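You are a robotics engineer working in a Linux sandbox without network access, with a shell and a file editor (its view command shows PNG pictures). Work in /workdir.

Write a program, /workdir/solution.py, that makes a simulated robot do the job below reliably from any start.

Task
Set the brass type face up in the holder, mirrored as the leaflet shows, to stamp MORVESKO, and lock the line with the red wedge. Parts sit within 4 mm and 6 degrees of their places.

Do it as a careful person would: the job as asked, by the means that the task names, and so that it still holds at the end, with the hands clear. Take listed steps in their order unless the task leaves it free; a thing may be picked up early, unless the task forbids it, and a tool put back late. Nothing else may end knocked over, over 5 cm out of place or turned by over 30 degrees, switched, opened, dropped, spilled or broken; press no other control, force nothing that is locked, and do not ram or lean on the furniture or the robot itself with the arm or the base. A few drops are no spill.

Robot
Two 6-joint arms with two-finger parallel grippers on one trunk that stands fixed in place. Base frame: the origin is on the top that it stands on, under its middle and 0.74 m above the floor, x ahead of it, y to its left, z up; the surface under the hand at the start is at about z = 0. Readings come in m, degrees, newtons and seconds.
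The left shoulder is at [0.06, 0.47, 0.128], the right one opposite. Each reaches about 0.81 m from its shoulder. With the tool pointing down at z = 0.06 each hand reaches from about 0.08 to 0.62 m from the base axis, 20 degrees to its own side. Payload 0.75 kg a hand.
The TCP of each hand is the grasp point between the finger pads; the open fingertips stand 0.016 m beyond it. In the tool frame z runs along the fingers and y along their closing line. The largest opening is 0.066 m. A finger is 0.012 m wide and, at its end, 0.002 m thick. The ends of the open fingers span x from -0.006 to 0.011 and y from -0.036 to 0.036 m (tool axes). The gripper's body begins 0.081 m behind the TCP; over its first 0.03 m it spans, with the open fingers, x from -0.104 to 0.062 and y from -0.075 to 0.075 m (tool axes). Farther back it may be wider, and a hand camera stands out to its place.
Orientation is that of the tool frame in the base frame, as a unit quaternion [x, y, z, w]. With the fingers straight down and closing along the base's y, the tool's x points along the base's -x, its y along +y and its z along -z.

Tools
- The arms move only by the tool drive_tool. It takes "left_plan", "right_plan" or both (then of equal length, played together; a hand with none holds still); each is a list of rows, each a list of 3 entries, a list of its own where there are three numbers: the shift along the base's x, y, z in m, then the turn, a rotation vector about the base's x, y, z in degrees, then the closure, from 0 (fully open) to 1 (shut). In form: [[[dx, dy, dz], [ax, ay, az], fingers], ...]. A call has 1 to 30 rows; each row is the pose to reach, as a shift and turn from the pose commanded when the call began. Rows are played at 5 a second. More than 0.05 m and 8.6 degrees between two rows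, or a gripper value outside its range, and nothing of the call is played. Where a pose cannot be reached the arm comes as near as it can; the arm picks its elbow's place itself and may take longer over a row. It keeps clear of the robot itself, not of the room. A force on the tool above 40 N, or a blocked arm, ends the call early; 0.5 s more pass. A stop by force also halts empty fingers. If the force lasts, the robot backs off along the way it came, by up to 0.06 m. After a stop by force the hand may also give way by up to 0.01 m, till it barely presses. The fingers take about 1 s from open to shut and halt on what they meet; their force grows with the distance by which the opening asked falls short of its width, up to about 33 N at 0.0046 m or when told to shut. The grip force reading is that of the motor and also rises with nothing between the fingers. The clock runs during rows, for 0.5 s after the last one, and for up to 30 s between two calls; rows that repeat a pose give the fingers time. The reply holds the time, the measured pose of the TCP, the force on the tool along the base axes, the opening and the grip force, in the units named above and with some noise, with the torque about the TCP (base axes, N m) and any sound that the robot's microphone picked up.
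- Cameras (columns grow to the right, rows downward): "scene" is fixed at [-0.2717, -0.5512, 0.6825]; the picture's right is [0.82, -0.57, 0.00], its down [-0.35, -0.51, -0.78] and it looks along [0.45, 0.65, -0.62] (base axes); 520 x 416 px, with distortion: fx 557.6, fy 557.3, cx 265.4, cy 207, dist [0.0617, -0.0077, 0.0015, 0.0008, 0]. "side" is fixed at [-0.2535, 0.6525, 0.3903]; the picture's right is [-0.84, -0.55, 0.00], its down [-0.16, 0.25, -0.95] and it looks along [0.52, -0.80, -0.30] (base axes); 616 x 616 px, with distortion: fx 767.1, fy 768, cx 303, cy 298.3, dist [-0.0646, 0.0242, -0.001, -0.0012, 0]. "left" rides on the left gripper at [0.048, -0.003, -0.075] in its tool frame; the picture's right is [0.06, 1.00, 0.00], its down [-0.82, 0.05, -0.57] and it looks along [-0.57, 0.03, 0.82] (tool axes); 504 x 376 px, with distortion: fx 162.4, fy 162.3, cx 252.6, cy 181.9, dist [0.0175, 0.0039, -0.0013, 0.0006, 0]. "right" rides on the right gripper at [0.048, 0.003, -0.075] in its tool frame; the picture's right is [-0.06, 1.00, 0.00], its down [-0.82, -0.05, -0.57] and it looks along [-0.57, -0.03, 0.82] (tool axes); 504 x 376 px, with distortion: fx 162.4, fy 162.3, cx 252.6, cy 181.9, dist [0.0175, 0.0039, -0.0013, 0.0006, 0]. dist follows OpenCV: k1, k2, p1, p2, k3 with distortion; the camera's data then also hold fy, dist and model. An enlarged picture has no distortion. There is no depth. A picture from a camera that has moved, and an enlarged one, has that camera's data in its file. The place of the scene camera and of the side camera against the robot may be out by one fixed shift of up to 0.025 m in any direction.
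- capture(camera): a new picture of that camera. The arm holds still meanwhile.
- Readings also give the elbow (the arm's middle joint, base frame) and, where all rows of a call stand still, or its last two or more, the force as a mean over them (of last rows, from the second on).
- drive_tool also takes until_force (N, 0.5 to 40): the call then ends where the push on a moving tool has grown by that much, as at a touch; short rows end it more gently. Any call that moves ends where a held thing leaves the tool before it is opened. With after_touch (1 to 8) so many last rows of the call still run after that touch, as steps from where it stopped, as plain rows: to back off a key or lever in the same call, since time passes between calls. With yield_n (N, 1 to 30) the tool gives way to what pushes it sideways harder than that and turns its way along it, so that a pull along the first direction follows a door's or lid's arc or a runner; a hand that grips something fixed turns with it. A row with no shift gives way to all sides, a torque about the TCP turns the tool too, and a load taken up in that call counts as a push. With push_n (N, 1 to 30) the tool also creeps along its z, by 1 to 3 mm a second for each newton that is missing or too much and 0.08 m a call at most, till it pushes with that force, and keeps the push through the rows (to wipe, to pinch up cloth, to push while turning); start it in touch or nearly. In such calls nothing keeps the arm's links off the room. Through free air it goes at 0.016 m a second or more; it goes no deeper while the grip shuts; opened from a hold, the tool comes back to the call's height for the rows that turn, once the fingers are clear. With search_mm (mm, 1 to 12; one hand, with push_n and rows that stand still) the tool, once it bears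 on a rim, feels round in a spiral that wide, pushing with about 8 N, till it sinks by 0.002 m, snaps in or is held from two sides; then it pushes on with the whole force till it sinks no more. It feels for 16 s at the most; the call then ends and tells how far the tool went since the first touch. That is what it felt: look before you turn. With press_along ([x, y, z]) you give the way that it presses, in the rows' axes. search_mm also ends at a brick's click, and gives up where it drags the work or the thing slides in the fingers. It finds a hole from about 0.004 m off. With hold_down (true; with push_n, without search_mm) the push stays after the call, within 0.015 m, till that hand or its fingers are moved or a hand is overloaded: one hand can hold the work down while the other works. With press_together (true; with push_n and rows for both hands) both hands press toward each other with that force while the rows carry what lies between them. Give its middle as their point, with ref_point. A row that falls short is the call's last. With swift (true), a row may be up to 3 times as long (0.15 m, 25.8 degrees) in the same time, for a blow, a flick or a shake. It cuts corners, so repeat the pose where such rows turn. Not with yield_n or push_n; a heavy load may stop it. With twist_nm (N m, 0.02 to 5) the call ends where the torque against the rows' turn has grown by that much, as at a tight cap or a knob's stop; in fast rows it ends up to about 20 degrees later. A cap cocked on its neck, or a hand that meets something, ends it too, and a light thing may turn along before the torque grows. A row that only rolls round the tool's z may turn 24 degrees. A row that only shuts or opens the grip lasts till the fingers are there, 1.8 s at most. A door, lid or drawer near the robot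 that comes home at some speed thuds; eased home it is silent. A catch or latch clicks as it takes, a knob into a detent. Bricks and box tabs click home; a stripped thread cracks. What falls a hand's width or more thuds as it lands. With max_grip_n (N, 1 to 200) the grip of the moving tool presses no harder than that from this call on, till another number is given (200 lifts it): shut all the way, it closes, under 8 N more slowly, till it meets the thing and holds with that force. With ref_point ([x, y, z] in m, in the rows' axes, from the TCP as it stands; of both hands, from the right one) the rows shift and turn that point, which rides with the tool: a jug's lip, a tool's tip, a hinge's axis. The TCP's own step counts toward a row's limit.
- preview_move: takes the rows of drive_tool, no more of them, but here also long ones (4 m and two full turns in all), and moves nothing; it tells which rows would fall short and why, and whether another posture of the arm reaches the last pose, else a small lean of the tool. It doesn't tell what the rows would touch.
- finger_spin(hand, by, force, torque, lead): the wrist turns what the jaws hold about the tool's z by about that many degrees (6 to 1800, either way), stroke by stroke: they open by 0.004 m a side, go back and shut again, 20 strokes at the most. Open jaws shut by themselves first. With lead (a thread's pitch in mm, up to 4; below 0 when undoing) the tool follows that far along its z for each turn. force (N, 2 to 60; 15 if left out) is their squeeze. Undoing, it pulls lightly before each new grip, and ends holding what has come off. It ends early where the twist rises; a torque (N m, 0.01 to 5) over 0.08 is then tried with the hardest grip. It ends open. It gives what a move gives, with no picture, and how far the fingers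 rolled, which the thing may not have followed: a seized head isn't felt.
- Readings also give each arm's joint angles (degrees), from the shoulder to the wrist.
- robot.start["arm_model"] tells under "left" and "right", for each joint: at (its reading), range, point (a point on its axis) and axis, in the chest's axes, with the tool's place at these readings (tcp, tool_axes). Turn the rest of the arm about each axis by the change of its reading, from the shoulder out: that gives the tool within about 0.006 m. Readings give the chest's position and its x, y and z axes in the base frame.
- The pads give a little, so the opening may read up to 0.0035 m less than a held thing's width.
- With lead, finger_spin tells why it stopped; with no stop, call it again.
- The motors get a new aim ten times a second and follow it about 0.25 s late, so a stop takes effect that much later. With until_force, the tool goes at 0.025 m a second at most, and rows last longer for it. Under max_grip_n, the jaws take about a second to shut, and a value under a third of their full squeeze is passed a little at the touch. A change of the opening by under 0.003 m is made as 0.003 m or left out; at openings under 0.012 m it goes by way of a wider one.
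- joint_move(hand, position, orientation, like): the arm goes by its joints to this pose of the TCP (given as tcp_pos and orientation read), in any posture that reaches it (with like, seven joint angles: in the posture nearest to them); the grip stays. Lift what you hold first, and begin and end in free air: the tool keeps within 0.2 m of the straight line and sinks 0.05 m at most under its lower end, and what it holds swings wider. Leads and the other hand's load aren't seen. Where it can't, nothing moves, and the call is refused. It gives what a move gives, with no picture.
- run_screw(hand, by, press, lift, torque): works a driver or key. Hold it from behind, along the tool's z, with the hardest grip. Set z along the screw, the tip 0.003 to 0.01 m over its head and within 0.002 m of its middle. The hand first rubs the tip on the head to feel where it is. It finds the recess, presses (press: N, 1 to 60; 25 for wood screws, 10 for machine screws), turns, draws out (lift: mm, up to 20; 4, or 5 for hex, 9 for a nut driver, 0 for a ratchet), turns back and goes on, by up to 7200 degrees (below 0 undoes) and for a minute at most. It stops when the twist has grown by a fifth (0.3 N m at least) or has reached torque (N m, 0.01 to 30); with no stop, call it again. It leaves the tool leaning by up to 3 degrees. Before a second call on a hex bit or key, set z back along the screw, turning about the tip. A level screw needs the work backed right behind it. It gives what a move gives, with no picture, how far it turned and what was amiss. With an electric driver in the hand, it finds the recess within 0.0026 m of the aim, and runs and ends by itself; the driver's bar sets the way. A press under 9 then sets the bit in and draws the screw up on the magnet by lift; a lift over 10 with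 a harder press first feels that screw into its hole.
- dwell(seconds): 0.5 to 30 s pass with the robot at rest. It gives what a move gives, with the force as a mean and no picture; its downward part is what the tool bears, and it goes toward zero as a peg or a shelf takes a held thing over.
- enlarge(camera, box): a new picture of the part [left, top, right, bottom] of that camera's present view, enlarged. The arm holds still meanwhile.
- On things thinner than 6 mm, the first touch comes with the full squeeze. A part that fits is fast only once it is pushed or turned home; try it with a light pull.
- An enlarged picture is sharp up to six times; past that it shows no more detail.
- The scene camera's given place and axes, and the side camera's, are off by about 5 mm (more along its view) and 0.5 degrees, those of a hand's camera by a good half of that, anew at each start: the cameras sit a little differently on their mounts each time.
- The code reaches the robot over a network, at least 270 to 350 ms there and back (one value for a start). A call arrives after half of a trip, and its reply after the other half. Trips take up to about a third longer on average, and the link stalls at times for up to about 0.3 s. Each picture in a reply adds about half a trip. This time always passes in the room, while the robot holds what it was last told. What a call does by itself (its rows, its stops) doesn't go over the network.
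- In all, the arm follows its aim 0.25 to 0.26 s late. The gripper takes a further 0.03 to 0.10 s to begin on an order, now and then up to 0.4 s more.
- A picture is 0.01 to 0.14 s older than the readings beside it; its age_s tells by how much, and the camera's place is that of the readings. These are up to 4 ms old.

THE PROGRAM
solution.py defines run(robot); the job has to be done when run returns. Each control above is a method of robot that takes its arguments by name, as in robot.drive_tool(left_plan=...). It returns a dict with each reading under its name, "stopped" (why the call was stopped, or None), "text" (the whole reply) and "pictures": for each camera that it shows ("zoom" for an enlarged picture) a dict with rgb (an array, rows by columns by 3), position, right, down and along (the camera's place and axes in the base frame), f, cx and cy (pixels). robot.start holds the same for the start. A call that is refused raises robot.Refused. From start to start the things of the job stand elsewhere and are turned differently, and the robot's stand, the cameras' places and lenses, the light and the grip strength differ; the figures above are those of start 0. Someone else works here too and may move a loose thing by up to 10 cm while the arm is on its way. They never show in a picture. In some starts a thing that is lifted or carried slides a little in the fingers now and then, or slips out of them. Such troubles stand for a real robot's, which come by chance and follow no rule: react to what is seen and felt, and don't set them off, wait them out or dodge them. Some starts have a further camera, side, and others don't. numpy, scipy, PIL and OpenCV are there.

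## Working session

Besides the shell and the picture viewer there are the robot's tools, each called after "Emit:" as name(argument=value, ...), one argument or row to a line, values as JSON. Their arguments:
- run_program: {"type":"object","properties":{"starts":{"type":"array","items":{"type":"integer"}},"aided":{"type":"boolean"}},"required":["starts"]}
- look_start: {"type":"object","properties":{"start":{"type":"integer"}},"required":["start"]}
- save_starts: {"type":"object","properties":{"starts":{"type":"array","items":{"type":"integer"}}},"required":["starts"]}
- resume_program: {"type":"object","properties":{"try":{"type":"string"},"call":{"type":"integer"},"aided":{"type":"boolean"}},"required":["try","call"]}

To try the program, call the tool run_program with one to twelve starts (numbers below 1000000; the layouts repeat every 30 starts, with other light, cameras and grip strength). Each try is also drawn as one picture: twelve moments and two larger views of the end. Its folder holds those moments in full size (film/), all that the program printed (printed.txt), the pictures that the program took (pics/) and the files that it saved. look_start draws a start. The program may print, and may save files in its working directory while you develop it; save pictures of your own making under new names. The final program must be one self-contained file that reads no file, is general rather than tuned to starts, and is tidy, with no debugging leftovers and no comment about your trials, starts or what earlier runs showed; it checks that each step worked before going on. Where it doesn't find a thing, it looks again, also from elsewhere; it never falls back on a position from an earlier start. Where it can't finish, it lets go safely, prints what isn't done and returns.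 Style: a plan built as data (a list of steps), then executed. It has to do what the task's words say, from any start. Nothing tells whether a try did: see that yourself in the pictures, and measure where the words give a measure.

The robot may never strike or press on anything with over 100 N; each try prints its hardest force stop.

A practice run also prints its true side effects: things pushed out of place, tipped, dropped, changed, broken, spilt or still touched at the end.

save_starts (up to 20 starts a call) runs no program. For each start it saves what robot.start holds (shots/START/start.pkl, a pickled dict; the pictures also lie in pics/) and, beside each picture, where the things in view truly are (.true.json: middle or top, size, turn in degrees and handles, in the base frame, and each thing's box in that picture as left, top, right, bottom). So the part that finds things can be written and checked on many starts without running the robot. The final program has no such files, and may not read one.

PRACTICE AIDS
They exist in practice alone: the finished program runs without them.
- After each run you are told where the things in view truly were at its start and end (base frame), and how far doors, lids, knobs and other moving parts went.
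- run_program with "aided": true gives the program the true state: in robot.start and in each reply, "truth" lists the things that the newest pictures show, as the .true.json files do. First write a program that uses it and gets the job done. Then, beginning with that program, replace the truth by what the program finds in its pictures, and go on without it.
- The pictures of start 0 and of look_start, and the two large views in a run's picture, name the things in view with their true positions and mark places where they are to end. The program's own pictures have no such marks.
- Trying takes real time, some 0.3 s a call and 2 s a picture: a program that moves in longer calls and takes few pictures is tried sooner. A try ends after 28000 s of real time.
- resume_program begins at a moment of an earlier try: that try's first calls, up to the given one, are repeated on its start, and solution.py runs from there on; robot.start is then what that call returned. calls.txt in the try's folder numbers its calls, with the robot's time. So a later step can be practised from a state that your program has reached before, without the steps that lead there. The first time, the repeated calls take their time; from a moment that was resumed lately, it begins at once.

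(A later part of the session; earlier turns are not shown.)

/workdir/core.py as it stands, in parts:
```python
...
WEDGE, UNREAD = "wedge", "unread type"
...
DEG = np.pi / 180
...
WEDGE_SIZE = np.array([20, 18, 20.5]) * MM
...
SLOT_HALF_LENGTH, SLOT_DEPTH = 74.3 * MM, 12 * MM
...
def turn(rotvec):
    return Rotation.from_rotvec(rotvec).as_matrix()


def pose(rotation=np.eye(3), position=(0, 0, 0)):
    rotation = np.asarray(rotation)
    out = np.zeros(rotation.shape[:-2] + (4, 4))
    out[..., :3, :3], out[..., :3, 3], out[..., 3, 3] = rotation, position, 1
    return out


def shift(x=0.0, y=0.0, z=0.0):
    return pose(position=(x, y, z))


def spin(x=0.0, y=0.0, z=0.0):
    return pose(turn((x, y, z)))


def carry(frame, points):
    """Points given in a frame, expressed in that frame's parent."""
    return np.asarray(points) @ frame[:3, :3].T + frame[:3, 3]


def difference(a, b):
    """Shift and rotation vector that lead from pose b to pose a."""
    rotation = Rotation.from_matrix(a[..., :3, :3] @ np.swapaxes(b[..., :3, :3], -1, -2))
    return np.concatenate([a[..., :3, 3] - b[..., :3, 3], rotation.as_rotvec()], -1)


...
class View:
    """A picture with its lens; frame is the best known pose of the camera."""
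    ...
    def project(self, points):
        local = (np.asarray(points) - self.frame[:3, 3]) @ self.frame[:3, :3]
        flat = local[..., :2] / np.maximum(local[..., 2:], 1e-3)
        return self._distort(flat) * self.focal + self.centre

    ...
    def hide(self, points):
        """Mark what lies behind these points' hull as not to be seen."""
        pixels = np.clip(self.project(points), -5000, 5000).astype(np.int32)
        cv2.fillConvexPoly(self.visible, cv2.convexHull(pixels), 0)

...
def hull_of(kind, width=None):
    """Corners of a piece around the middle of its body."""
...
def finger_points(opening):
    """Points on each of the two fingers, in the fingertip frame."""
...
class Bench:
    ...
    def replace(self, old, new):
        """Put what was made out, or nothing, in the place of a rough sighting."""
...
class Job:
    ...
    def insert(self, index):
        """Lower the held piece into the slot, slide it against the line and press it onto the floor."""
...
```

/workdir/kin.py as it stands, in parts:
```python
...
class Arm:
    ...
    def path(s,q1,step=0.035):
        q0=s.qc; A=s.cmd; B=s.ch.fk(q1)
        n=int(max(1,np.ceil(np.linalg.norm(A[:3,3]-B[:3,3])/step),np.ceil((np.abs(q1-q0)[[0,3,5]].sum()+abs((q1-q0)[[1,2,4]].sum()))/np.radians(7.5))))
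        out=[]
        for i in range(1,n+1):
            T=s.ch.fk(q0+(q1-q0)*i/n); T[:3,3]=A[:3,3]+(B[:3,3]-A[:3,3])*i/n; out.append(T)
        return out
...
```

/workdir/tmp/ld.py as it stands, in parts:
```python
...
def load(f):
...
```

```bash
cd /workdir && cat devtail.py; wc runs/012_start1/printed.txt; cut -c1-220 runs/012_start1/printed.txt | head -300
```

```text
# ======== development tracing
import pickle as _pk, time as _time, traceback as _tb
np.set_printoptions(precision=1, suppress=True, linewidth=220)
class _Rb:
    def __init__(s, r): s.r=r; s.start=r.start; s.Refused=r.Refused; s.n=0; s.t=0; s.notes=[]; s.last=r.start
    def __getattr__(s, name):
        f=getattr(s.r,name)
        def g(**kw):
            s.n+=1; out=f(**kw); s.t=out.get('t',s.t); s.last=out
            s.notes.append(('call',s.n,name,kw,{k:v for k,v in out.items() if k!='pictures'}))
            if out.get('stopped') or 'out of reach' in out.get('text','') or 'hear' in out.get('text','') or 'sound' in out.get('text',''):
                _say('!!',name,out.get('stopped'),[l for l in out['text'].split('\n') if 'reach' in l or 'sound' in l or 'hear' in l])
            return out
        return g
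_rb=None; _stack=[]
def _say(*a): print('%4d %5.0f'%(_rb.n,_rb.t),'  '*len(_stack),*a,flush=True)
def _fmt(a):
    if isinstance(a,Piece): return '%s%s%s y%d%s'%(a.kind[:6],'' if a.sure else '?',a.place/MM,heading(a.frame[:3,0])/DEG,'' if a.upright else ' z%s'%(a.frame[:3,2]*10))
    if isinstance(a,Hold): return a.hand.name+' g%s'%(a.grip[:3,3]/MM)
    if isinstance(a,Hand): return a.name
    if isinstance(a,View): return 'view'
    if isinstance(a,np.ndarray) and a.shape==(4,4): return '%s y%d l%d'%(a[:3,3]/MM,heading(a[:3,0])/DEG,np.arccos(min(1,abs(a[2,2])))/DEG)
    if isinstance(a,np.ndarray): return str(a/MM)
    if isinstance(a,(tuple,list)): return ' '.join(map(_fmt,a))
    return str(a)
def _wrap(cls,name,before=True,after=False):
    f=getattr(cls,name)
    def g(self,*a,**k):
        if before: _say(name,_fmt(a))
        _stack.append(name)
        try: out=f(self,*a,**k)
        except Trouble as e:
            if not getattr(e,'told',0): e.told=1; _say('TROUBLE',e)
            raise
        finally: _stack.pop()
        if after: _say(name,'->',_fmt(out))
        return out
    setattr(cls,name,g)
for _n in ('pick','put_down','insert','recover','find_label'): _wrap(Job,_n)
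for _n in ('travel','examine','find','set_piece','inspect','survey','sight_fingertips','press_wedge'): _wrap(Job,_n,False)
_wrap(Job,'relocate',False,True); _wrap(Bench,'replace'); _wrap(Planner,'next_move',False)
PLAN=[(t,getattr(Job,f.__name__),*a) for t,f,*a in PLAN]
def _wrapf(name,show):
    f=globals()[name]
    def g(*a,**k):
        out=f(*a,**k); s=show(out,*a)
        if s: _say(name,s)
        return out
    globals()[name]=g
_d=lambda a,b:'None' if a is None else str((difference(a,b)/[MM,MM,MM,DEG,DEG,DEG])[[0,1,5]])
_wrapf('refind',lambda o,v,p,*a:_stack[-1]!='relocate' and p.kind+' '+_d(o,p.frame))
_wrapf('fit_holder',lambda o,v,f,*a:_d(o,f))
_wrapf('bears_label',lambda o,*a:o is not None and str(o))
_wrapf('sight_fingers',lambda o,h:'%s %s %s'%(h.name,o,h.eye[:3,3]/MM))
def _hook(name,after):
    f=getattr(Hand,name)
    def g(self,*a,**k):
        out=f(self,*a,**k); after(self,out,a,k); return out
    setattr(Hand,name,g)
def _note(h,v,a,k):
    b=_job.bench
    _rb.notes.append(('view',_rb.n,h.name,v.frame,v.measured,h.eye,MAT_TINT/np.median(h.tints,0) if h.tints else np.ones(3),h.opening,list(_stack),
        [(p.kind,p.frame.copy(),p.sure) for p in b.loose+b.line],b.holder,_job.held and (_job.held[0].kind,_job.held[1].grip)))
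    if v.dist.any():
        m=difference(v.tip,h._before)
        if not v.measured or norm(m[:3])>2*MM: _say('look',h.name,v.measured,m[:3]/MM)
_look=Hand.look
def _l(self): self._before=self.tip; return _look(self)
Hand.look=_l
_hook('look',_note); _hook('zoom',_note)
_hook('move',lambda h,o,a,k:_stack and _stack[-1] in('insert','put_down','press_wedge') and k.get('pace',1)<7*MM and _say('moved',difference(h.tip,a[-1])[:3]/MM,np.array(h.reading[h.name+'_force'])))
_hook('settle',lambda h,o,a,k:norm(o[:3])>1.5*MM and _say('settle',o[:3]/MM))
_hook('set_opening',lambda h,o,a,k:a[0]==0 and _say('shut',round(h.opening/MM,2),h.reading[h.name+'_gripper_force']))
_init=Job.__init__
def _i(self,robot):
    global _job; _init(self,robot); _job=self
Job.__init__=_i
_run=run
def run(robot):
    global _rb; _rb=_Rb(robot); t0=_time.time()
    try: _run(_rb)
    finally:
        b=_job.bench; _pk.dump(dict(notes=_rb.notes,mat=b.mat,leaflet=b.leaflet,origin=_job.hands[0].ruling.origin),open('notes.pkl','wb'))
        print('origin',_job.hands[0].ruling.origin*1000,'calls',_rb.n,'real',round(_time.time()-t0),'cpu',round(_time.process_time()))
  354  2885 16849 runs/012_start1/printed.txt
Done: move the arms aside
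  20    13    look left False [ 1.1 -0.8  0.1]
  24    18    look left True [ 0.9 -1.4 -1.6]
  28    25    look left True [ 3.4 -6.2 -0.5]
  37    49    look right False [ 0.  -1.8  0.2]
  39    52    look right True [-5.7 -2.5 -2.9]
  43    57    look right True [ 0.9 -2.2 -0.4]
  45    61    look right True [-0.4 -2.2 -0.1]
  50    75    look right True [2.4 0.2 0.1]
  50    75    fit_holder [-0.   0.3  0. ]
  50    75    fit_holder [-0.  0. -0.]
  50    75    fit_holder [-0.  0. -0.]
  50    75    fit_holder [-0.  0. -0.]
Done: survey the bench
  53    81    look right True [ 1.9  0.3 -0.8]
  54    81    sight_fingers right True [ 42.1   1.3 -87.5]
  61    95    sight_fingers left True [ 48.6  -1.5 -89.5]
Done: sight the fingertips
  65    99    replace unread?[235.5 215.6  22. ] y0 A[234.5 214.   22.5] y-89
  68   102    replace unread?[164.9 160.7  22. ] y0 N[164.6 161.4  22.5] y-89
  75   114    replace unread?[ 83.2 100.   22. ] y0 unread[ 78.2 103.4   9.5] y-77 z[-9.7 -2.2  0. ]
  78   117    replace unread?[299.1  97.8  22. ] y0 E[298.8  97.2  22.5] y133
  81   120    replace unread?[320.1  35.9  22. ] y0 K[319.8  35.2  22.5] y34
  84   124    replace unread?[238.  273.6  22. ] y0 O[237.9 273.4  22.5] y103
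  88   130    replace unread?[ 267.6 -149.    22. ] y0 O[ 266.9 -146.9   22.5] y107
  93   136    replace unread?[ 163.5 -172.1   22. ] y0 T[ 164.1 -170.    22.5] y-89
 103   156    look right True [ 2.2 -2.2  0.3]
 108   166    replace wedge?[ 139.1 -220.1   22. ] y0 wedge[ 139.8 -218.    22.2] y-39
 111   170    replace unread?[ 260.5 -238.8   22. ] y0 R[ 262.  -237.5   22.5] y-26
 114   173    replace unread?[ 228.8 -343.9   22. ] y0 S[ 230.2 -342.5   22.5] y161
 117   177    replace unread?[ 126.1 -328.1   22. ] y0 V[ 126.9 -326.3   22.5] y-105
Done: read the types
 119   183      look right True [ 0.1 -2.2  0.4]
 125   190      look right True [-0.1 -2.  -0.1]
 134   206    pick unread[ 78.2 103.4   9.5] y-77 z[-9.7 -2.2  0. ] left g[ 0. -1. -0.]
 140   216      relocate -> [0.6 0.  0. ]
 143   222      shut 18.0 29.7
 144   223    put_down [247.  25.  21.] y-15 l89
 150   234      moved [-0.3 -0.8  2.9] [-2.7  3.7  8. ]
 171   262        replace unread?[246.   23.8  21. ] y0 unread[246.   23.6  21.5] y165 z[ 2.6  9.7 -0.1]
 190   297      look right True [ 0.1 -2.   0.2]
 190   297    pick unread[246.   23.6  21.5] y165 z[ 2.6  9.7 -0.1] left g[ 0.   0.8 -0. ]
 196   313      look left True [ 0.6 -1.9  0.5]
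 197   313      relocate -> [0.7 0.2 0. ]
 202   320      shut 18.0 29.9
 203   322    put_down [247.   25.   22.5] y-15 l0
 210   339      moved [ 0.9 -1.3  3.7] [0.7 2.9 8.4]
 211   341      moved [ 1.2 -2.   6.5] [-0.8  3.6 11.5]
 235   377        look right True [ 0.5 -2.4 -0.1]
 236   377        replace unread?[245.7  23.1  22.5] y0 unread[247.   21.6  24.7] y166 z[ -0.  -0. -10.]
 238   382      look right True [-0.  -2.2  0.1]
 240   384      look right True [-0.6 -2.1 -0. ]
 253   405    pick unread[247.   21.6  24.7] y166 z[ -0.  -0. -10.] left g[ 0.  -0.  -0.8]
 259   414      relocate -> [ 0.8 -0.1  0. ]
 262   420      shut 18.0 30.2
 263   421    put_down [247.  25.  21.] y-15 l89
 270   438      moved [ 0.2 -0.6  1.5] [0.7 0.5 3.7]
 288   461        replace unread?[246.5  23.9  21. ] y0 M[246.1  23.8  21. ] y165 z[-2.6 -9.7 -0. ]
 288   461    pick M[246.1  23.8  21. ] y165 z[-2.6 -9.7 -0. ] right g[ 0.  -0.5 -0. ]
 298   481      relocate -> [ 0.1  0.3 -0. ]
 307   494      settle [ 0.3 -1.6 -1.8]
 308   496      shut 18.0 29.5
 309   499    put_down [247.   25.   23.7] y14 l8
 316   514      moved [1.1 1.  2.2] [-0.5 -0.2  4.3]
 325   526        replace M?[251.3  25.3  23.7] y0 M[250.9  24.1  22.5] y15
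 325   526    pick M[250.9  24.1  22.5] y15 right g[0.  0.  3.5]
 331   536      relocate -> [-0.3  0.1  0. ]
 340   549      settle [-0.6  0.  -2. ]
 341   550      shut 17.0 30.3
 342   552    insert 0
 347   561      look right True [ 2.4  0.1 -0.1]
 348   561      fit_holder [-0.9 -0.   0. ]
 348   561      refind M [ 0.  -0.3 -0.1]
 355   571      moved [1.  3.1 8.7] [-0.8 -2.2 17.9]
 355   571      TROUBLE the M doesn't go into the slot
 355   571  recover 
 355   571    put_down [247.   25.   22.7] y-179 l0
 361   588      look right True [ 2.1 -2.  -0.4]
 364   593      moved [ 1.  -0.1  2. ] [-0.4  0.9  1.5]
 371   603        look right True [ 1.6 -2.4 -0.2]
 372   603        replace M?[249.5  23.1  22.7] y0 M[249.9  22.9  22.5] y-179
 372   603    pick M[249.9  22.9  22.5] y-179 right g[0.  0.  3.5]
 376   610      look right True [ 2.3 -1.9  0. ]
 377   610      relocate -> [ 0.4 -0.3  0. ]
 386   622      settle [0.8 1.5 1.8]
 387   624      shut 17.2 30.0
 388   626    insert 0
 394   642      look right True [ 2.6 -0.1 -0.2]
 395   642      fit_holder [-0.1 -0.   0.1]
 395   642      refind M [ 0.  -1.9 -0.1]
 399   649      moved [0.9 3.  9.1] [-0.8 -2.9 17.7]
 399   649      TROUBLE the M doesn't go into the slot
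 399   649  recover 
 399   649    put_down [247.   25.   22.7] y30 l1
 405   660      settle [-0.7 -0.3 -1.3]
 406   662      moved [ 0.1 -0.1  2.2] [-0.3 -0.7  6. ]
 414   672        replace M?[246.5  25.4  22.7] y0 M[246.4  25.2  22.5] y30
 414   672    pick M[246.4  25.2  22.5] y30 right g[0.  0.  3.5]
 419   678      relocate -> [ 0.3 -0.3  0. ]
 422   684      shut 17.0 30.1
 423   685    insert 0
 428   695      look right True [2.5 0.2 0.1]
 429   695      fit_holder [ 0.  -0.   0.1]
 429   695      refind M [ 0.1 -0.9  0.1]
 432   700      moved [-2.   0.5 -1.1] [0.  0.6 1.7]
 433   702      moved [-1.9  0.7  1.9] [ 1.3  7.8 -1.9]
 434   704      moved [-1.9  1.1  2.9] [-2.3 -5.7  7.5]
 437   708      look right True [2.2 0.4 0.2]
 438   708      refind M [0.5 0.2 0. ]
Done: set the M
 438   708    find_label O[ 266.9 -146.9   22.5] y107
 443   715      relocate -> [ 0.6 -0.4  0. ]
 443   715      bears_label True
 443   715      bears_label False
 443   715    pick O[ 267.5 -147.3   22.5] y-72 right g[0.  0.  3.5]
 448   722      relocate -> [-0.4 -0.3  0. ]
 451   728      shut 17.0 29.8
 452   730    insert 1
 456   734      look right True [2.5 0.2 0.2]
 457   734      fit_holder [ 0.   0.5 -0.1]
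 457   734      refind O [ 0.   0.4 -2.2]
 462   742      moved [0.8 1.3 8.9] [ 0.1 -1.8 19. ]
 462   742      TROUBLE the O doesn't go into the slot
 462   742  recover 
 462   742    put_down [247.   25.   22.6] y-75 l0
 468   751      moved [-0.1  1.3  1.8] [1.1 4.5 9.3]
 476   762        look right True [2.1 0.3 0.2]
 477   762        replace O?[247.4  27.8  22.6] y0 O[248.7  26.7  22.5] y112
 477   762    find_label O[248.7  26.7  22.5] y112
 481   766      relocate -> [ 0.1 -0.   0. ]
 481   766      bears_label False
 481   766      bears_label False
 484   771      relocate -> [0.5 0.3 0. ]
 484   771      bears_label True
 484   771      bears_label False
 484   771    pick O[249.3  27.   22.5] y-67 right g[0.  0.  3.5]
 489   778      relocate -> [-0.4 -0.4  0. ]
 497   790      shut 17.0 30.5
 498   791    insert 1
 502   796      look right True [ 2.2  0.3 -0. ]
 503   796      fit_holder [ 0.1  0.2 -0. ]
 503   796      refind O [ 0.1 -0.1 -3.6]
 508   804      moved [-1.8 -1.   1.9] [0.  0.7 1.5]
 509   805      moved [-1.6 -0.2  1.6] [ 2.5  9.3 -2.8]
 510   807      moved [-1.7 -0.7  2.3] [-1.1  0.6  8.9]
 513   810      look right True [2.5 0.2 0.4]
 514   810      refind O [ 0.4 -1.1 -3.2]
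Done: set the O
 514   810    pick R[ 262.  -237.5   22.5] y-26 right g[0.  0.  3.5]
 519   818      relocate -> [0.2 0.3 0. ]
 524   826      shut 16.8 29.5
 525   827    insert 2
 530   834      look right True [ 2.3  0.3 -0.5]
 531   834      fit_holder [-0.1 -0.1  0.2]
 531   834      refind R [ 0.1 -0.2  0. ]
 536   842      moved [-1.8  1.   0.4] [-0.6  1.   2.2]
 537   844      moved [-1.6  1.5 -1.1] [ 1.8  9.  -1.9]
 538   846      moved [-1.7  1.4  2.7] [-1.5  0.9 11.8]
 541   850      look right True [ 2.7  0.3 -0.5]
 542   850      refind R [ 0.4  1.  -0.4]
Done: set the R
 542   850    pick V[ 126.9 -326.3   22.5] y-105 right g[-0.  0. -3.]
 548   863      relocate -> [-0.4  1.   0. ]
 551   868      shut 17.0 29.9
 552   870    put_down [247.   25.   22.5] y150 l0
 559   883      moved [ 1.8 -0.4  1.9] [0.2 0.3 8.4]
 566   894        look right True [ 2.4  0.4 -0.3]
 571   900        replace unread?[196.4  45.9  22. ] y0 None
 571   900    pick V[248.7  24.6  22.5] y150 right g[0.  0.  3.5]
 576   914      look right True [ 1.5 -2.6 -0.3]
 577   914      relocate -> [ 1.1 -0.3  0. ]
 585   926      shut 17.0 29.9
 586   928    insert 3
 591   942      look right True [ 2.2 -0.3 -0.8]
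 592   942      fit_holder [ 0.3  0.4 -0.1]
 592   942      refind V [-0.  -2.8  0.1]
 592   942      TROUBLE the V has slid in the fingers
 592   942  recover 
 592   942    put_down [247.   25.   22.5] y-149 l0
 598   960      look right True [ 2.8 -1.5 -0.1]
 600   964      moved [-0.   0.6  1.8] [0.5 1.7 7.4]
 607   976        look right True [ 1.5 -2.3 -0.4]
 608   976        replace V?[246.4  23.5  22.5] y0 V[246.8  23.5  22.5] y-149
 608   976    pick V[246.8  23.5  22.5] y-149 right g[0.  0.  3.5]
 612   984      look right True [ 2.5 -1.5 -0.1]
 613   984      relocate -> [ 0.5 -0.5  0. ]
 621   996      shut 17.0 30.5
 622   997    insert 3
 628  1015      look right True [ 2.3 -0.1 -0.7]
 629  1015      fit_holder [-0.2  0.2 -0. ]
 629  1015      refind V [-0.  -1.9  0.1]
 631  1019      moved [1.  1.6 8.8] [-0.3 -2.5 18.2]
 631  1019      TROUBLE the V doesn't go into the slot
 631  1019  recover 
 631  1019    put_down [247.   25.   22.6] y0 l0
 639  1033      moved [-0.3 -0.   2. ] [-0.3 -0.2  1.9]
 647  1044        replace V?[246.2  26.2  22.6] y0 V[246.1  25.7  22.5] y0
 647  1044    pick V[246.1  25.7  22.5] y0 right g[0.  0.  3.5]
 652  1052      relocate -> [ 0.5 -0.6  0. ]
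 660  1064      shut 17.0 30.0
 661  1066    insert 3
 666  1074      look right True [ 2.1 -0.1 -0.7]
 667  1074      fit_holder [-0.  -0.2  0.2]
 667  1074      refind V [-0.   0.1  0.2]
 674  1085      moved [1.5 3.5 8.7] [-0.7 -0.4 16.9]
 674  1085      TROUBLE the V doesn't go into the slot
 674  1085  recover 
 674  1085    put_down [247.   25.   22.7] y-44 l0
 680  1094      moved [-0.4  0.7  1.8] [0.9 0.6 9.7]
 688  1104        replace V?[247.8  25.8  22.7] y0 V[247.4  25.9  22.5] y-44
 688  1104    pick V[247.4  25.9  22.5] y-44 right g[0.  0.  3.5]
 693  1110      relocate -> [ 0.2 -0.2  0. ]
 698  1118      shut 17.0 29.5
 699  1120    insert 3
 703  1125      look right True [ 2.8 -0.2 -1.1]
 704  1125      fit_holder [-0.1 -0.1  0. ]
 704  1125      refind V [-0.1 -0.  -0.1]
 708  1132      moved [0.6 2.2 8.6] [ 0.1 -1.2 17.4]
 708  1132      TROUBLE the V doesn't go into the slot
 708  1132  recover 
 708  1132    put_down [247.   25.   22.6] y0 l0
 715  1144      moved [ 0.5 -0.1  1.7] [-0.7 -0.5  7.4]
 723  1156        replace V?[246.9  26.   22.6] y0 V[246.8  25.6  22.5] y0
 723  1156    pick V[246.8  25.6  22.5] y0 right g[0.  0.  3.5]
 728  1164      relocate -> [ 0.4 -0.4  0. ]
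 734  1173      settle [ 1.6 -0.7 -0.3]
 737  1177      settle [0.1 0.5 2. ]
 738  1178      shut 17.0 30.0
 739  1180    insert 3
 744  1188      look right True [ 2.3  0.  -0.8]
 745  1188      fit_holder [ 0.2  0.2 -0. ]
 745  1188      refind V [-0.1 -0.4  0.1]
 747  1192      moved [-1.8 -0.2 -2.3] [-1.7 -4.2  0.9]
 748  1194      moved [-1.9  1.7  2.2] [ 0.5  8.5 -1.4]
 749  1196      moved [-1.6  1.2  2.6] [-1.   0.4 11.7]
 752  1200      look right True [ 2.3  0.2 -0.1]
 753  1200      refind V [0.3 0.9 0. ]
Done: set the V
 753  1200    pick E[298.8  97.2  22.5] y133 left g[0.  0.  4.2]
 762  1217      relocate -> [ 0.6 -0.4  0. ]
 768  1226      shut 16.8 29.6
 769  1228    insert 4
 775  1239      fit_holder [-0.3 -0.  -0.3]
 775  1239      refind E [-0.2 -0.5  0.8]
 777  1243      moved [1.1 0.3 0.6] [ 0.8 -1.4  2.2]
 778  1245      moved [ 0.6  1.5 -0.1] [-0.9  8.2 -1.4]
 779  1246      moved [1.  0.1 3. ] [-0.1  1.2 11.8]
 783  1249      refind E [-0.2 -0.9  0.1]
Done: set the E
 783  1249    find_label S[ 230.2 -342.5   22.5] y161
 793  1267      relocate -> [-0.5  0.7  0. ]
 793  1267      bears_label False
 793  1267    pick S[ 229.7 -341.8   22.5] y-18 right g[0.  0.  4.2]
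 798  1276      relocate -> [ 0.6 -0.5  0. ]
 801  1282      shut 16.8 29.7
 802  1284    insert 5
 808  1292      fit_holder [ 0.3 -0.  -0. ]
 808  1292      refind S [-0.1  0.   0.2]
 813  1300      moved [-2.   1.3  3. ] [0.1 0.7 2.1]
 814  1301      moved [-1.7  3.1 -1.5] [ 1.7 10.3  2. ]
 815  1303      moved [-1.9  2.7  2.9] [-1.6  0.1  5.4]
 818  1307      look right True [2.2 0.3 0.6]
 819  1307      refind S [0.4 2.4 0.1]
 819  1307      TROUBLE the S doesn't sit right
 819  1307  recover 
 824  1314        look right True [ 2.   0.5 -0.4]
 825  1314        replace S?[163.9 -12.5  34.6] y0 S[167.5 -13.2  34.5] y89
 825  1314    find_label S[167.5 -13.2  34.5] y89
 828  1317      relocate -> [-0.  -0.1  0. ]
 828  1317      bears_label False
 828  1317    pick S[167.5 -13.2  34.5] y-90 left g[0.  0.  3.5]
 838  1335      relocate -> [ 0.2 -0.1  0. ]
 844  1344      settle [ 0.6 -2.1  1.4]
 846  1347      shut 16.8 30.3
 847  1348    insert 5
 852  1352      fit_holder [ 0.3  0.  -0.2]
 852  1352      refind S [0.1 0.4 0.8]
 854  1357      moved [-0.3  0.4 -1.7] [ 0.1 -1.   1.9]
 855  1358      moved [-0.4  0.6  1.7] [-2.5 10.6 -0.8]
 856  1360      moved [-0.2 -0.2  3. ] [ 0.3 -1.2 13.9]
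 860  1363      refind S [ 0.1 -1.9  0.7]
Done: set the S
 860  1363    pick K[319.8  35.2  22.5] y34 left g[0.  0.  3.5]
 865  1371      relocate -> [-0.  -0.9  0. ]
 872  1381      shut 17.0 30.7
 873  1383    insert 6
 879  1397      fit_holder [-0.3 -0.5  0.3]
 879  1397      refind K [-0.1 -0.5  0.2]
 886  1408      moved [ 0.5 -1.3  2.7] [-0.7 -1.5  2.2]
 887  1409      moved [ 0.8  2.2 -0.9] [-2.   8.8 -0.2]
 888  1410      moved [1.  1.  2.3] [0.2 3.1 7.4]
 892  1414      refind K [ 0.1 -0.7  0.1]
Done: set the K
 892  1414    find_label O[237.9 273.4  22.5] y103
 898  1422      relocate -> [-0.8 -0.7  0. ]
 898  1422      bears_label False
 898  1422      bears_label False
 902  1430      relocate -> [1.  0.3 0. ]
 902  1430      bears_label True
 902  1430      bears_label False
```

```bash
cd /workdir && cut -c1-220 runs/012_start1/printed.txt | tail -n +300; cut -c1-200 runs/012_start4/printed.txt | grep -n -A6 "insert"| head -150
```

```text
 902  1430      bears_label False
 902  1430    pick O[238.1 272.9  22.5] y-76 left g[0.  0.  3.5]
 908  1441      relocate -> [ 0.2 -0.5  0. ]
 912  1448      shut 17.0 30.1
 913  1449    insert 7
 918  1455      fit_holder [ 0.4 -0.   0.1]
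 918  1455      refind O [ 0.2  0.5 -8.1]
 921  1460      moved [-0.1 -2.1  0.6] [-0.6 -1.1  3.3]
 922  1462      moved [-0.1  0.9 -1.8] [-3.6 11.9  1.3]
 923  1463      moved [-0.1 -0.5  3. ] [-0.7 -1.2  8.7]
 927  1466      refind O [ 0.4 -1.2 -2.7]
Done: set the O
 927  1466    pick wedge[ 139.8 -218.    22.2] y-39 right g[ 0.  0. -3.]
 936  1482      relocate -> [ 0.4 -0.1 -0. ]
 943  1493      shut 17.0 29.4
 944  1495    put_down [247.   25.   22.2] y135 l0
 949  1506      look right True [ 1.1 -2.9 -0.2]
 951  1510      moved [ 0.5 -0.2  1.9] [2.1 4.8 9.6]
 953  1514    pick wedge[247.5  24.8  22.2] y135 left g[0.  0.  3.5]
 963  1531      relocate -> [ 2.  -3.5 -0. ]
 966  1537      shut 17.0 30.2
 967  1538    insert 8
 973  1548      fit_holder [-0.4 -0.  -0.1]
 973  1548      refind wedge [-0.2 -0.6  0.7]
 979  1558      moved [ 1.1 -0.3  1.9] [0.  1.  0.9]
 980  1559      moved [ 0.7 -0.2  1.5] [0.3 0.1 2.9]
 981  1561      moved [ 0.9 -0.9  2.6] [ 0.2 -0.9  6.6]
 985  1564      refind wedge None
 985  1564      TROUBLE the wedge doesn't sit right
 985  1564  recover 
 999  1584        replace wedge?[169.5  33.8  34.3] y0 wedge[165.8  34.4  34.2] y-177
 999  1584    pick wedge[165.8  34.4  34.2] y-177 left g[ 0. -0.  5.]
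1005  1600      relocate -> [ 2.8  4.5 -0. ]
1008  1606      shut 17.2 30.2
1009  1608      TROUBLE the fingers didn't close squarely on the wedge
1009  1608  recover 
1026  1640        replace wedge?[165.3  28.8  34.2] y0 wedge[164.5  32.   30.3] y-23 z[-2.9  2.2 -9.3]
1026  1640      TROUBLE no way to take hold of the wedge
1026  1640  recover 
1026  1640      TROUBLE no way to take hold of the wedge
1026  1640  recover 
1026  1640      TROUBLE no way to take hold of the wedge
1026  1640  recover 
1026  1640      TROUBLE no way to take hold of the wedge
1026  1640  recover 
1026  1640      TROUBLE no way to take hold of the wedge
1026  1640  recover 
1026  1640      TROUBLE no way to take hold of the wedge
1026  1640  recover 
1026  1640      TROUBLE no way to take hold of the wedge
1026  1640  recover 
1026  1640      TROUBLE no way to take hold of the wedge
1026  1640  recover 
Stopped because no way to take hold of the wedge. Not done: put in the wedge; push the wedge home; inspect the line; take the hands clear
origin [291.5 309.6] calls 1029 real 2109 cpu 48
36: 143   216    insert 0
37- 149   225      fit_holder [-0.6 -0.7  0.1]
38- 149   225      refind M [-0.1  0.2  0.1]
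39- 151   230      moved [ 0.4 -0.   0.3] [ 0.  -1.8  2.8]
40- 152   231      moved [0.7 1.6 0.3] [-5.1 17.  -0.9]
41- 153   233      moved [0.6 0.5 2.7] [ 2.  -3.2 11. ]
42- 157   237      refind M [ 0.1 -0.   0.1]
--
51: 182   276    insert 1
52- 187   281      fit_holder [-0.1  0.   0. ]
53- 187   281      refind O [ 0.1  1.7 -3.5]
54- 189   286      moved [ 1.2 -0.4  0.2] [1.4 1.1 1.8]
55- 190   287      moved [ 1.2  3.3 -1.7] [ 4.4 12.2 -3. ]
56- 191   288      moved [1.1 2.2 3.3] [1.3 3.4 6.3]
57- 195   292      refind O [-0.4  0.   1.8]
--
64: 216   331    insert 2
65- 222   341      fit_holder [ 0.1 -0.  -0. ]
66- 222   341      refind R [-0.1  0.1 -0.3]
67- 228   350      settle [-0.2  0.1 -1.9]
68- 229   352      moved [ 0.4 -1.1  1.1] [ 0.4 -2.2  2. ]
69- 230   353      moved [ 0.5  1.8 -2.5] [-3.9 15.3  0.1]
70- 231   355      moved [0.7 0.7 2.4] [-0.6  3.6  9. ]
--
76: 253   392    insert 3
77- 258   397      fit_holder [0.3 0.7 0. ]
78- 258   397      refind V [-0.2  1.5  0.1]
79- 260   402      moved [-0.6 -0.1 -2.4] [1.6 3.  6.9]
80- 261   403      moved [-0.8  2.8 -2.6] [2.1 8.8 1.2]
81- 262   405      moved [-0.6  1.9  2.5] [0.9 5.7 5.7]
82- 266   408      refind V [ 0.3  0.1 -0.1]
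--
88: 284   441    insert 4
89- 290   455      fit_holder [ 0. -0.  0.]
90- 290   455      refind E [-0.1 -0.2  0.1]
91- 295   463      moved [-0.4  0.2  1.1] [-0.3  0.8  3.6]
92- 296   465      moved [-0.8  1.8  0.4] [ 2.8 11.1 -2.7]
93- 297   466      moved [-0.6  1.   2.9] [-2.6 -5.5  6.8]
94- 301   470      refind E [ 0.2 -1.1 -0. ]
--
103: 319   507    insert 5
104- 326   522      fit_holder [-0.1  0.  -0. ]
105- 326   522      refind S [-0.2  0.6  0.3]
106- 328   527      moved [-0.2 -0.1  0.1] [-0.1  1.9  2. ]
107- 329   528      moved [-0.8  1.9 -1.7] [ 2.8 11.5  1.6]
108- 330   530      moved [-0.7  1.1  3.4] [-0.6  0.5  9.3]
109- 334   533      refind S [-0.  -0.8  0.2]
--
115: 361   578    insert 6
116- 365   582      fit_holder [-0.4 -0.7  0. ]
117- 365   582      refind K [-0.1 -0.6 -0.1]
118- 371   592      moved [ 0.7 -0.7 -0.9] [ 1.1 -1.3  2.9]
119- 372   593      moved [ 0.5  2.  -1. ] [-3.1 11.3 -1.4]
120- 373   595      moved [1.1 0.6 3. ] [ 0.9 -1.1 12. ]
121- 377   599      refind K [-0.1  0.1  0. ]
--
133: 400   635    insert 7
134- 406   643      fit_holder [ 0.1 -0.8  0. ]
135- 406   643      refind O [-0.1  0.6 -4.2]
136- 410   650      moved [0.2 0.5 1.7] [ 0.5 -1.7  1.8]
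137- 411   652      moved [ 0.8  2.6 -1. ] [-3.1 10.5 -0.4]
138- 412   653      moved [0.8 1.5 2.5] [-0.3  1.   7.5]
139- 416   658      refind O [ 0.4  0.7 -3.9]
--
148: 443   698    insert 8
149- 449   707      fit_holder [0.4 0.9 0. ]
150- 449   707      refind wedge [-0.1 -0.9 -0.2]
151- 456   718      moved [-0.5  0.3  1.3] [-0.8  0.9  2.2]
152- 457   719      moved [-1.2 -0.3  0.2] [-0.3  1.7  0.8]
153- 458   720      moved [-0.8  0.1  2.7] [-2.2 -7.7  3.7]
154- 462   724      refind wedge [0.4 2.1 0.6]
--
179: 576   918    insert 8
180- 581   923      fit_holder [0.2 0.2 0.1]
181- 581   923      refind wedge [ 0.1  1.  -0.4]
182- 587   932      moved [ 1.   0.2 -1.3] [ 0.1 -0.6  2.5]
183- 588   933      moved [ 0.2 -0.1 -0.3] [-1.9  9.2 -1.1]
184- 589   935      moved [ 0.3 -1.   2.8] [ 0.2 -1.8 13.8]
185- 593   939      refind wedge [  1.5   2.6 -10.7]
--
198: 653  1053    insert 8
199- 658  1057      fit_holder [-0.  -0.1  0. ]
200- 658  1057      refind wedge [ 0.1  1.2 -0.5]
201- 664  1066      settle [-1.1  2.7 -1. ]
202- 665  1068      moved [-0.  -0.7  2.1] [ 1.2 -0.6  3.2]
203- 666  1069      moved [ 0.2 -0.3  1.3] [ 2.8 -9.5 -2.5]
204- 667  1071      moved [ 0.5 -0.7  2.6] [ 0.8 -0.9  7.5]
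```

```bash
cd /workdir && cat > tmp/nl.py <<'EOF'
import sys,pickle,json,glob,os
sys.path.insert(0,'/workdir')
import numpy as np, cv2
from core import *
np.set_printoptions(precision=2,suppress=True,linewidth=200)
class Run:
    def __init__(s,name):
        s.dir='/workdir/runs/'+name; d=pickle.load(open(s.dir+'/notes.pkl','rb')); s.__dict__.update(d)
        s.calls={n[1]:n for n in s.notes if n[0]=='call'}; s.views={n[1]:n for n in s.notes if n[0]=='view'}
    def pic(s,n):
        f=[x for x in glob.glob(s.dir+'/pics/%03d_*.png'%n)]
        if not f: return None
        p=json.load(open(f[0][:-4]+'.json')); p['rgb']=cv2.imread(f[0])[...,::-1]; return p
    def view(s,n):
        _,n,hand,frame,measured,eye,gain,opening,stack,pieces,holder,held=s.views[n]
        v=View(s.pic(n)); v.rgb=v.rgb*gain.astype(np.float32); v.frame=frame; v.measured=measured; v.tip=frame@inv(eye)
        for f in finger_points(opening): v.hide(carry(v.tip,f))
        v.hand,v.stack,v.pieces,v.holder,v.held,v.opening=hand,stack,pieces,holder,held,opening
        return v
def tcp(r,h):
    return pose(Rotation.from_quat(r[h+'_orientation']).as_matrix(),r[h+'_tcp_pos'])
EOF
cat > tmp/t1.py <<'EOF'
from nl import *
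for name in ('012_start1','012_start4'):
    R=Run(name)
    print(os.listdir(R.dir+'/pics')[:5], len(os.listdir(R.dir+'/pics')))
    out={'left':[],'right':[]}
    for n,v in R.views.items():
        if R.calls[n][2]!='capture': continue
        p=R.pic(n)
        if p is None: continue
        h=v[2]; r=R.calls[n][4]
        if h+'_tcp_pos' not in r: print('no reading in capture',r.keys()); r=[R.calls[k][4] for k in range(n,0,-1) if h+'_tcp_pos' in R.calls[k][4]][0]
        m=inv(tcp(r,h))@View(p).as_read
        out[h].append(np.append(m[:3,3]*1000,Rotation.from_matrix(m[:3,:3]).as_rotvec()/DEG))
    for h in out: print(name,h,np.mean(out[h],0),np.std(out[h],0))
    for h in out:
        f=R.dir+'/pics/000_%s.json'%h
        print(os.path.exists(f))
EOF
cd tmp && python t1.py | tail -20; ls ../shots/1 ../shots/1/pics
```

```text
no reading in capture dict_keys(['stopped', 'text', 'taken', 'truth'])
no reading in capture dict_keys(['stopped', 'text', 'taken', 'truth'])
no reading in capture dict_keys(['stopped', 'text', 'taken', 'truth'])
no reading in capture dict_keys(['stopped', 'text', 'taken', 'truth'])
no reading in capture dict_keys(['stopped', 'text', 'taken', 'truth'])
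no reading in capture dict_keys(['stopped', 'text', 'taken', 'truth'])
no reading in capture dict_keys(['stopped', 'text', 'taken', 'truth'])
no reading in capture dict_keys(['stopped', 'text', 'taken', 'truth'])
no reading in capture dict_keys(['stopped', 'text', 'taken', 'truth'])
no reading in capture dict_keys(['stopped', 'text', 'taken', 'truth'])
no reading in capture dict_keys(['stopped', 'text', 'taken', 'truth'])
no reading in capture dict_keys(['stopped', 'text', 'taken', 'truth'])
no reading in capture dict_keys(['stopped', 'text', 'taken', 'truth'])
no reading in capture dict_keys(['stopped', 'text', 'taken', 'truth'])
no reading in capture dict_keys(['stopped', 'text', 'taken', 'truth'])
no reading in capture dict_keys(['stopped', 'text', 'taken', 'truth'])
012_start4 left [105.02 -30.81 -66.71 -25.79   0.55  16.18] [197.87 114.06  62.4   18.8   37.86  98.92]
012_start4 right [-181.34   68.33  -90.09  -28.89  -14.8    49.29] [182.59 181.78  15.4    7.89  36.74  83.1 ]
True
True
../shots/1:
pics
start.pkl

../shots/1/pics:
000_left.json
000_left.png
000_left.true.json
000_right.json
000_right.png
000_right.true.json
000_scene.json
000_scene.png
000_scene.true.json
000_side.json
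000_side.png
000_side.true.json
```

```bash
cd /workdir && ls runs/012_start1/pics | head -40 | tr '\n' ' '; sed -n 15,40p runs/012_start1/calls.txt | cut -c1-150; cat > tmp/t1.py <<'EOF'
from nl import *
R=Run('012_start1')
for n in range(17,26): print(n,R.calls[n][2],list(R.calls[n][4].keys())[:8], R.calls[n][4].get('taken'))
print(R.calls[20][4]['text'])
print(R.calls[19][4]['text'])
EOF
cd tmp; python t1.py
```

```text
000_left.json 000_left.png 000_right.json 000_right.png 000_scene.json 000_scene.png 000_side.json 000_side.png 022_left.json 022_left.png 024_left.json 024_left.png 026_left.json 026_left.png 029_left.json 029_left.png 031_left.json 031_left.png 036_left.json 036_left.png 039_left.json 039_left.png 044_right.json 044_right.png 047_right.json 047_right.png 049_right.json 049_right.png 051_right.json 051_right.png 054_right.json 054_right.png 058_right.json 058_right.png 061_right.json 061_right.png 065_right.json 065_right.png 066_zoom.json 066_zoom.png 15 8.3 s preview_move
16 8.6 s preview_move
17 9.0 s preview_move
18 9.3 s preview_move
19 13.1 s drive_tool
20 13.5 s capture
21 15.3 s drive_tool
22 15.7 s capture
23 17.8 s drive_tool
24 18.1 s capture
25 20.2 s drive_tool
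26 20.6 s capture
27 24.9 s drive_tool
28 25.3 s capture
29 32.4 s drive_tool
30 33.5 s drive_tool
31 33.8 s capture
32 38.9 s drive_tool
33 39.3 s capture
34 43.3 s drive_tool
35 45.5 s drive_tool
36 49.4 s drive_tool
37 49.7 s capture
38 51.7 s drive_tool
39 52.1 s capture
40 54.1 s drive_tool
17 preview_move ['stopped', 'text', 'right hand would fall short', 'truth'] None
18 preview_move ['stopped', 'text', 'every row is in reach', 'truth'] None
19 drive_tool ['stopped', 'text', 't', 'left_tcp_pos', 'left_orientation', 'left_force', 'left_ft_torque', 'left_gripper_width'] None
20 capture ['stopped', 'text', 'taken', 'truth'] 
21 drive_tool ['stopped', 'text', 't', 'left_tcp_pos', 'left_orientation', 'left_force', 'left_ft_torque', 'left_gripper_width'] None
22 capture ['stopped', 'text', 'taken', 'truth'] 
23 drive_tool ['stopped', 'text', 't', 'left_tcp_pos', 'left_orientation', 'left_force', 'left_ft_torque', 'left_gripper_width'] None
24 capture ['stopped', 'text', 'taken', 'truth'] 
25 drive_tool ['stopped', 'text', 't', 'left_tcp_pos', 'left_orientation', 'left_force', 'left_ft_torque', 'left_gripper_width'] None
taken
t: 13.1
left_tcp_pos: [0.249, 0.3233, 0.1287]
left_orientation: [0.7, 0.702, 0.09, -0.093]
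left_force: [-3.4, 3.5, 0.0]
left_ft_torque: [0.12, 0.18, 0.07]
left_gripper_width: 0.066
left_gripper_force: 0.1
left_joint angles: [46.2, -11.9, 0.0, 123.9, -10.3, 79.3, -40.8]
left_elbow: [0.0572, 0.4728, 0.434]
right_tcp_pos: [0.2722, -0.4485, 0.213]
right_orientation: [-0.244, 0.97, 0.0, -0.006]
right_force: [3.5, 0.5, 0.4]
right_ft_torque: [0.0, 0.13, 0.03]
right_gripper_width: 0.066
right_gripper_force: 0.1
right_joint angles: [5.9, -27.1, 0.0, 118.9, -0.1, 89.0, -22.5]
right_elbow: [-0.0231, -0.479, 0.422]
left joints allow a turn about the tool's z of: [130.0, -210.0]
chest position: [0.0001, 0.0002, 0.1278]
chest axes: [[1.0, 0.0, 0.0], [0.0, 1.0, 0.0], [0.0, 0.0, 1.0]]
```

```bash
cd /workdir && python - <<'EOF'
import re
s=open('tmp/nl.py').read()
s=s.replace("""    def pic(s,n):
        f=[x for x in glob.glob(s.dir+'/pics/%03d_*.png'%n)]
        if not f: return None
        p=json.load(open(f[0][:-4]+'.json')); p['rgb']=cv2.imread(f[0])[...,::-1]; return p""","""        fs=sorted((x for x in glob.glob(s.dir+'/pics/*.png') if not os.path.basename(x).startswith('000')),key=lambda x:int(os.path.basename(x).split('_')[0]))
        ns=[n for n,c in s.calls.items() if c[2] in('capture','enlarge')]
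        if len(fs)!=len(ns): print('pics',len(fs),'calls',len(ns))
        s.files=dict(zip(ns,fs))
    def reading(s,n):
        return next(s.calls[k][4] for k in range(n,0,-1) if 'left_tcp_pos' in s.calls[k][4])
    def pic(s,n):
        f=s.files.get(n)
        if not f: return None
        p=json.load(open(f[:-4]+'.json')); p['rgb']=cv2.imread(f)[...,::-1]; return p""")
open('tmp/nl.py','w').write(s)
EOF
cat > tmp/t1.py <<'EOF'
from nl import *
for name in ('012_start1','012_start4'):
    R=Run(name)
    out={'left':[],'right':[]}
    for n,v in R.views.items():
        if R.calls[n][2]!='capture': continue
        p=R.pic(n)
        if p is None: continue
        h=v[2]; r=R.reading(n)
        m=inv(tcp(r,h))@View(p).as_read
        out[h].append(np.append(m[:3,3]*1000,Rotation.from_matrix(m[:3,:3]).as_rotvec()/DEG))
    for h in out: print(name,h,len(out[h]),np.mean(out[h],0),np.std(out[h],0))
    st=pickle.load(open('../shots/%s/start.pkl'%name.split('start')[1],'rb'))
    for h in out:
        m=inv(tcp(st,h))@View(st['pictures'][h]).as_read
        print('  start',h,np.append(m[:3,3]*1000,Rotation.from_matrix(m[:3,:3]).as_rotvec()/DEG))
        p=json.load(open(R.dir+'/pics/000_%s.json'%h)); print(p['position'],st['pictures'][h]['position'])
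EOF
cd tmp; python t1.py; cat ../runs/012_start1/pics/022_left.json
```

```text
012_start1 left 68 [ 47.53  -2.96 -75.44 -28.08 -26.45  83.66] [0.59 0.3  0.36 0.07 0.09 0.05]
012_start1 right 86 [ 47.25   2.82 -74.97 -26.87 -28.55  90.22] [0.93 0.97 0.25 0.07 0.08 0.06]
  start left [ 47.74  -3.47 -75.67 -28.04 -26.46  83.58]
[0.2868, 0.1092, 0.3031] [0.29 0.11 0.3 ]
  start right [ 46.29   1.92 -75.15 -26.76 -28.61  90.29]
[0.2663, -0.1632, 0.3034] [ 0.27 -0.16  0.3 ]
012_start4 left 67 [ 47.65  -2.87 -75.37 -28.07 -26.49  83.72] [0.3  0.45 0.26 0.07 0.05 0.05]
012_start4 right 42 [ 47.43   2.78 -75.04 -26.84 -28.57  90.3 ] [0.86 0.62 0.25 0.05 0.05 0.05]
  start left [ 48.14  -2.98 -75.56 -28.12 -26.46  83.73]
[0.2744, 0.1418, 0.3453] [0.27 0.14 0.35]
  start right [ 47.69   1.68 -75.04 -26.89 -28.55  90.27]
[0.2692, -0.1536, 0.3033] [ 0.27 -0.15  0.3 ]
{"position": [0.2468, 0.3493, 0.2142], "right": [0.9981, 0.0597, 0.0117], "down": [0.0519, -0.9366, 0.3466], "along": [0.0315, -0.3453, -0.938], "f": 162.4, "cx": 252.6, "cy": 181.9, "fy": 162.3, "dist": [0.0175, 0.0039, -0.0013, 0.0006, 0], "model": "radial", "age_s": 0.024}
```

```bash
cd /workdir && cat > tmp/t1.py <<'EOF'
from nl import *
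for name in ('012_start1','012_start4'):
    R=Run(name)
    out={'left':[],'right':[]}
    for n,v in R.views.items():
        if R.calls[n][2]!='capture': continue
        p=R.pic(n)
        h=v[2]; r=R.reading(n)
        out[h].append((tcp(r,h),View(p).as_read))
    for h in out:
        A=np.vstack([np.hstack([t[:3,:3],np.eye(3)]) for t,c in out[h]]); b=np.concatenate([c[:3,3]-t[:3,3] for t,c in out[h]])
        x=np.linalg.lstsq(A,b,rcond=None)[0]; res=(A@x-b).reshape(-1,3)*1000
        print(name,h,x*1000,res.std(0),np.abs(res).max(0))
        def f(x): return np.concatenate([difference(pose(turn(x[:3]))@t@pose(turn(x[3:])),c)[3:] for t,c in out[h]])
        x0=np.append(np.zeros(3),Rotation.from_matrix((inv(out[h][0][0])@out[h][0][1])[:3,:3]).as_rotvec())
        o=least_squares(f,x0); print('   ',o.x/DEG,o.fun.reshape(-1,3).std(0)/DEG)
EOF
cd tmp; python t1.py
```

```text
012_start1 left [ 47.53  -2.85 -75.45  -0.13  -0.62   0.04] [0.19 0.2  0.3 ] [0.55 0.55 1.34]
    [ -0.04   0.02  -0.05 -28.09 -26.44  83.62] [0.06 0.06 0.06]
012_start1 right [ 47.54   2.84 -75.23   1.09  -0.81  -0.25] [0.17 0.18 0.22] [0.53 0.53 0.61]
    [ -0.04   0.03   0.06 -26.87 -28.56  90.28] [0.06 0.06 0.05]
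012_start4 left [ 47.55  -2.82 -75.33  -0.49  -0.07   0.05] [0.16 0.21 0.24] [0.4  0.59 0.61]
    [ -0.01  -0.02  -0.14 -28.09 -26.44  83.59] [0.05 0.05 0.05]
012_start4 right [ 47.53   2.91 -75.04  -0.3   -0.98   0.05] [0.22 0.22 0.24] [0.94 0.55 0.63]
    [ -0.01  -0.02  -0.21 -26.88 -28.5   90.1 ] [0.05 0.04 0.05]
```

```bash
cd /workdir && cat > tmp/t2.py <<'EOF'
from nl import *
ims=[]
for name,ns in (('012_start1',None),('012_start4',None)):
    R=Run(name)
    for n,v in R.views.items():
        if R.calls[n][2]!='enlarge': continue
        w=[p for p in v[9] if p[0]=='wedge']
        if not w or v[11]: continue
        loc=carry(inv(v[10]),w[0][1][:3,3])
        if abs(loc[0])>0.01 or abs(loc[1])>0.075: continue
        V=R.view(n)
        px=V.project(w[0][1][:3,3])
        if not (0<px[0]<V.size[0] and 0<px[1]<V.size[1]): continue
        im=np.clip(V.rgb,0,255).astype(np.uint8).copy()
        seat=v[10]@shift(0,0.0628,WEDGE_SIZE[2]/2-SLOT_DEPTH)@spin(z=-np.pi/2)
        for q in V.project(carry(seat,hull_of(WEDGE)[:8])): cv2.circle(im,tuple(int(a) for a in q),2,(0,255,255),-1)
        cv2.putText(im,'%s %d %s'%(name[-1],n,v[8][-1] if v[8] else ''),(5,20),0,0.7,(255,255,0),2)
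        ims.append(cv2.resize(im,(400,300)))
print(len(ims))
ims=ims[:20]
while len(ims)%5: ims.append(ims[0]*0)
cv2.imwrite('/workdir/tmp/w.png',np.vstack([np.hstack(ims[i:i+5]) for i in range(0,len(ims),5)])[...,::-1])
EOF
cd tmp; python t2.py
```

```text
23
```

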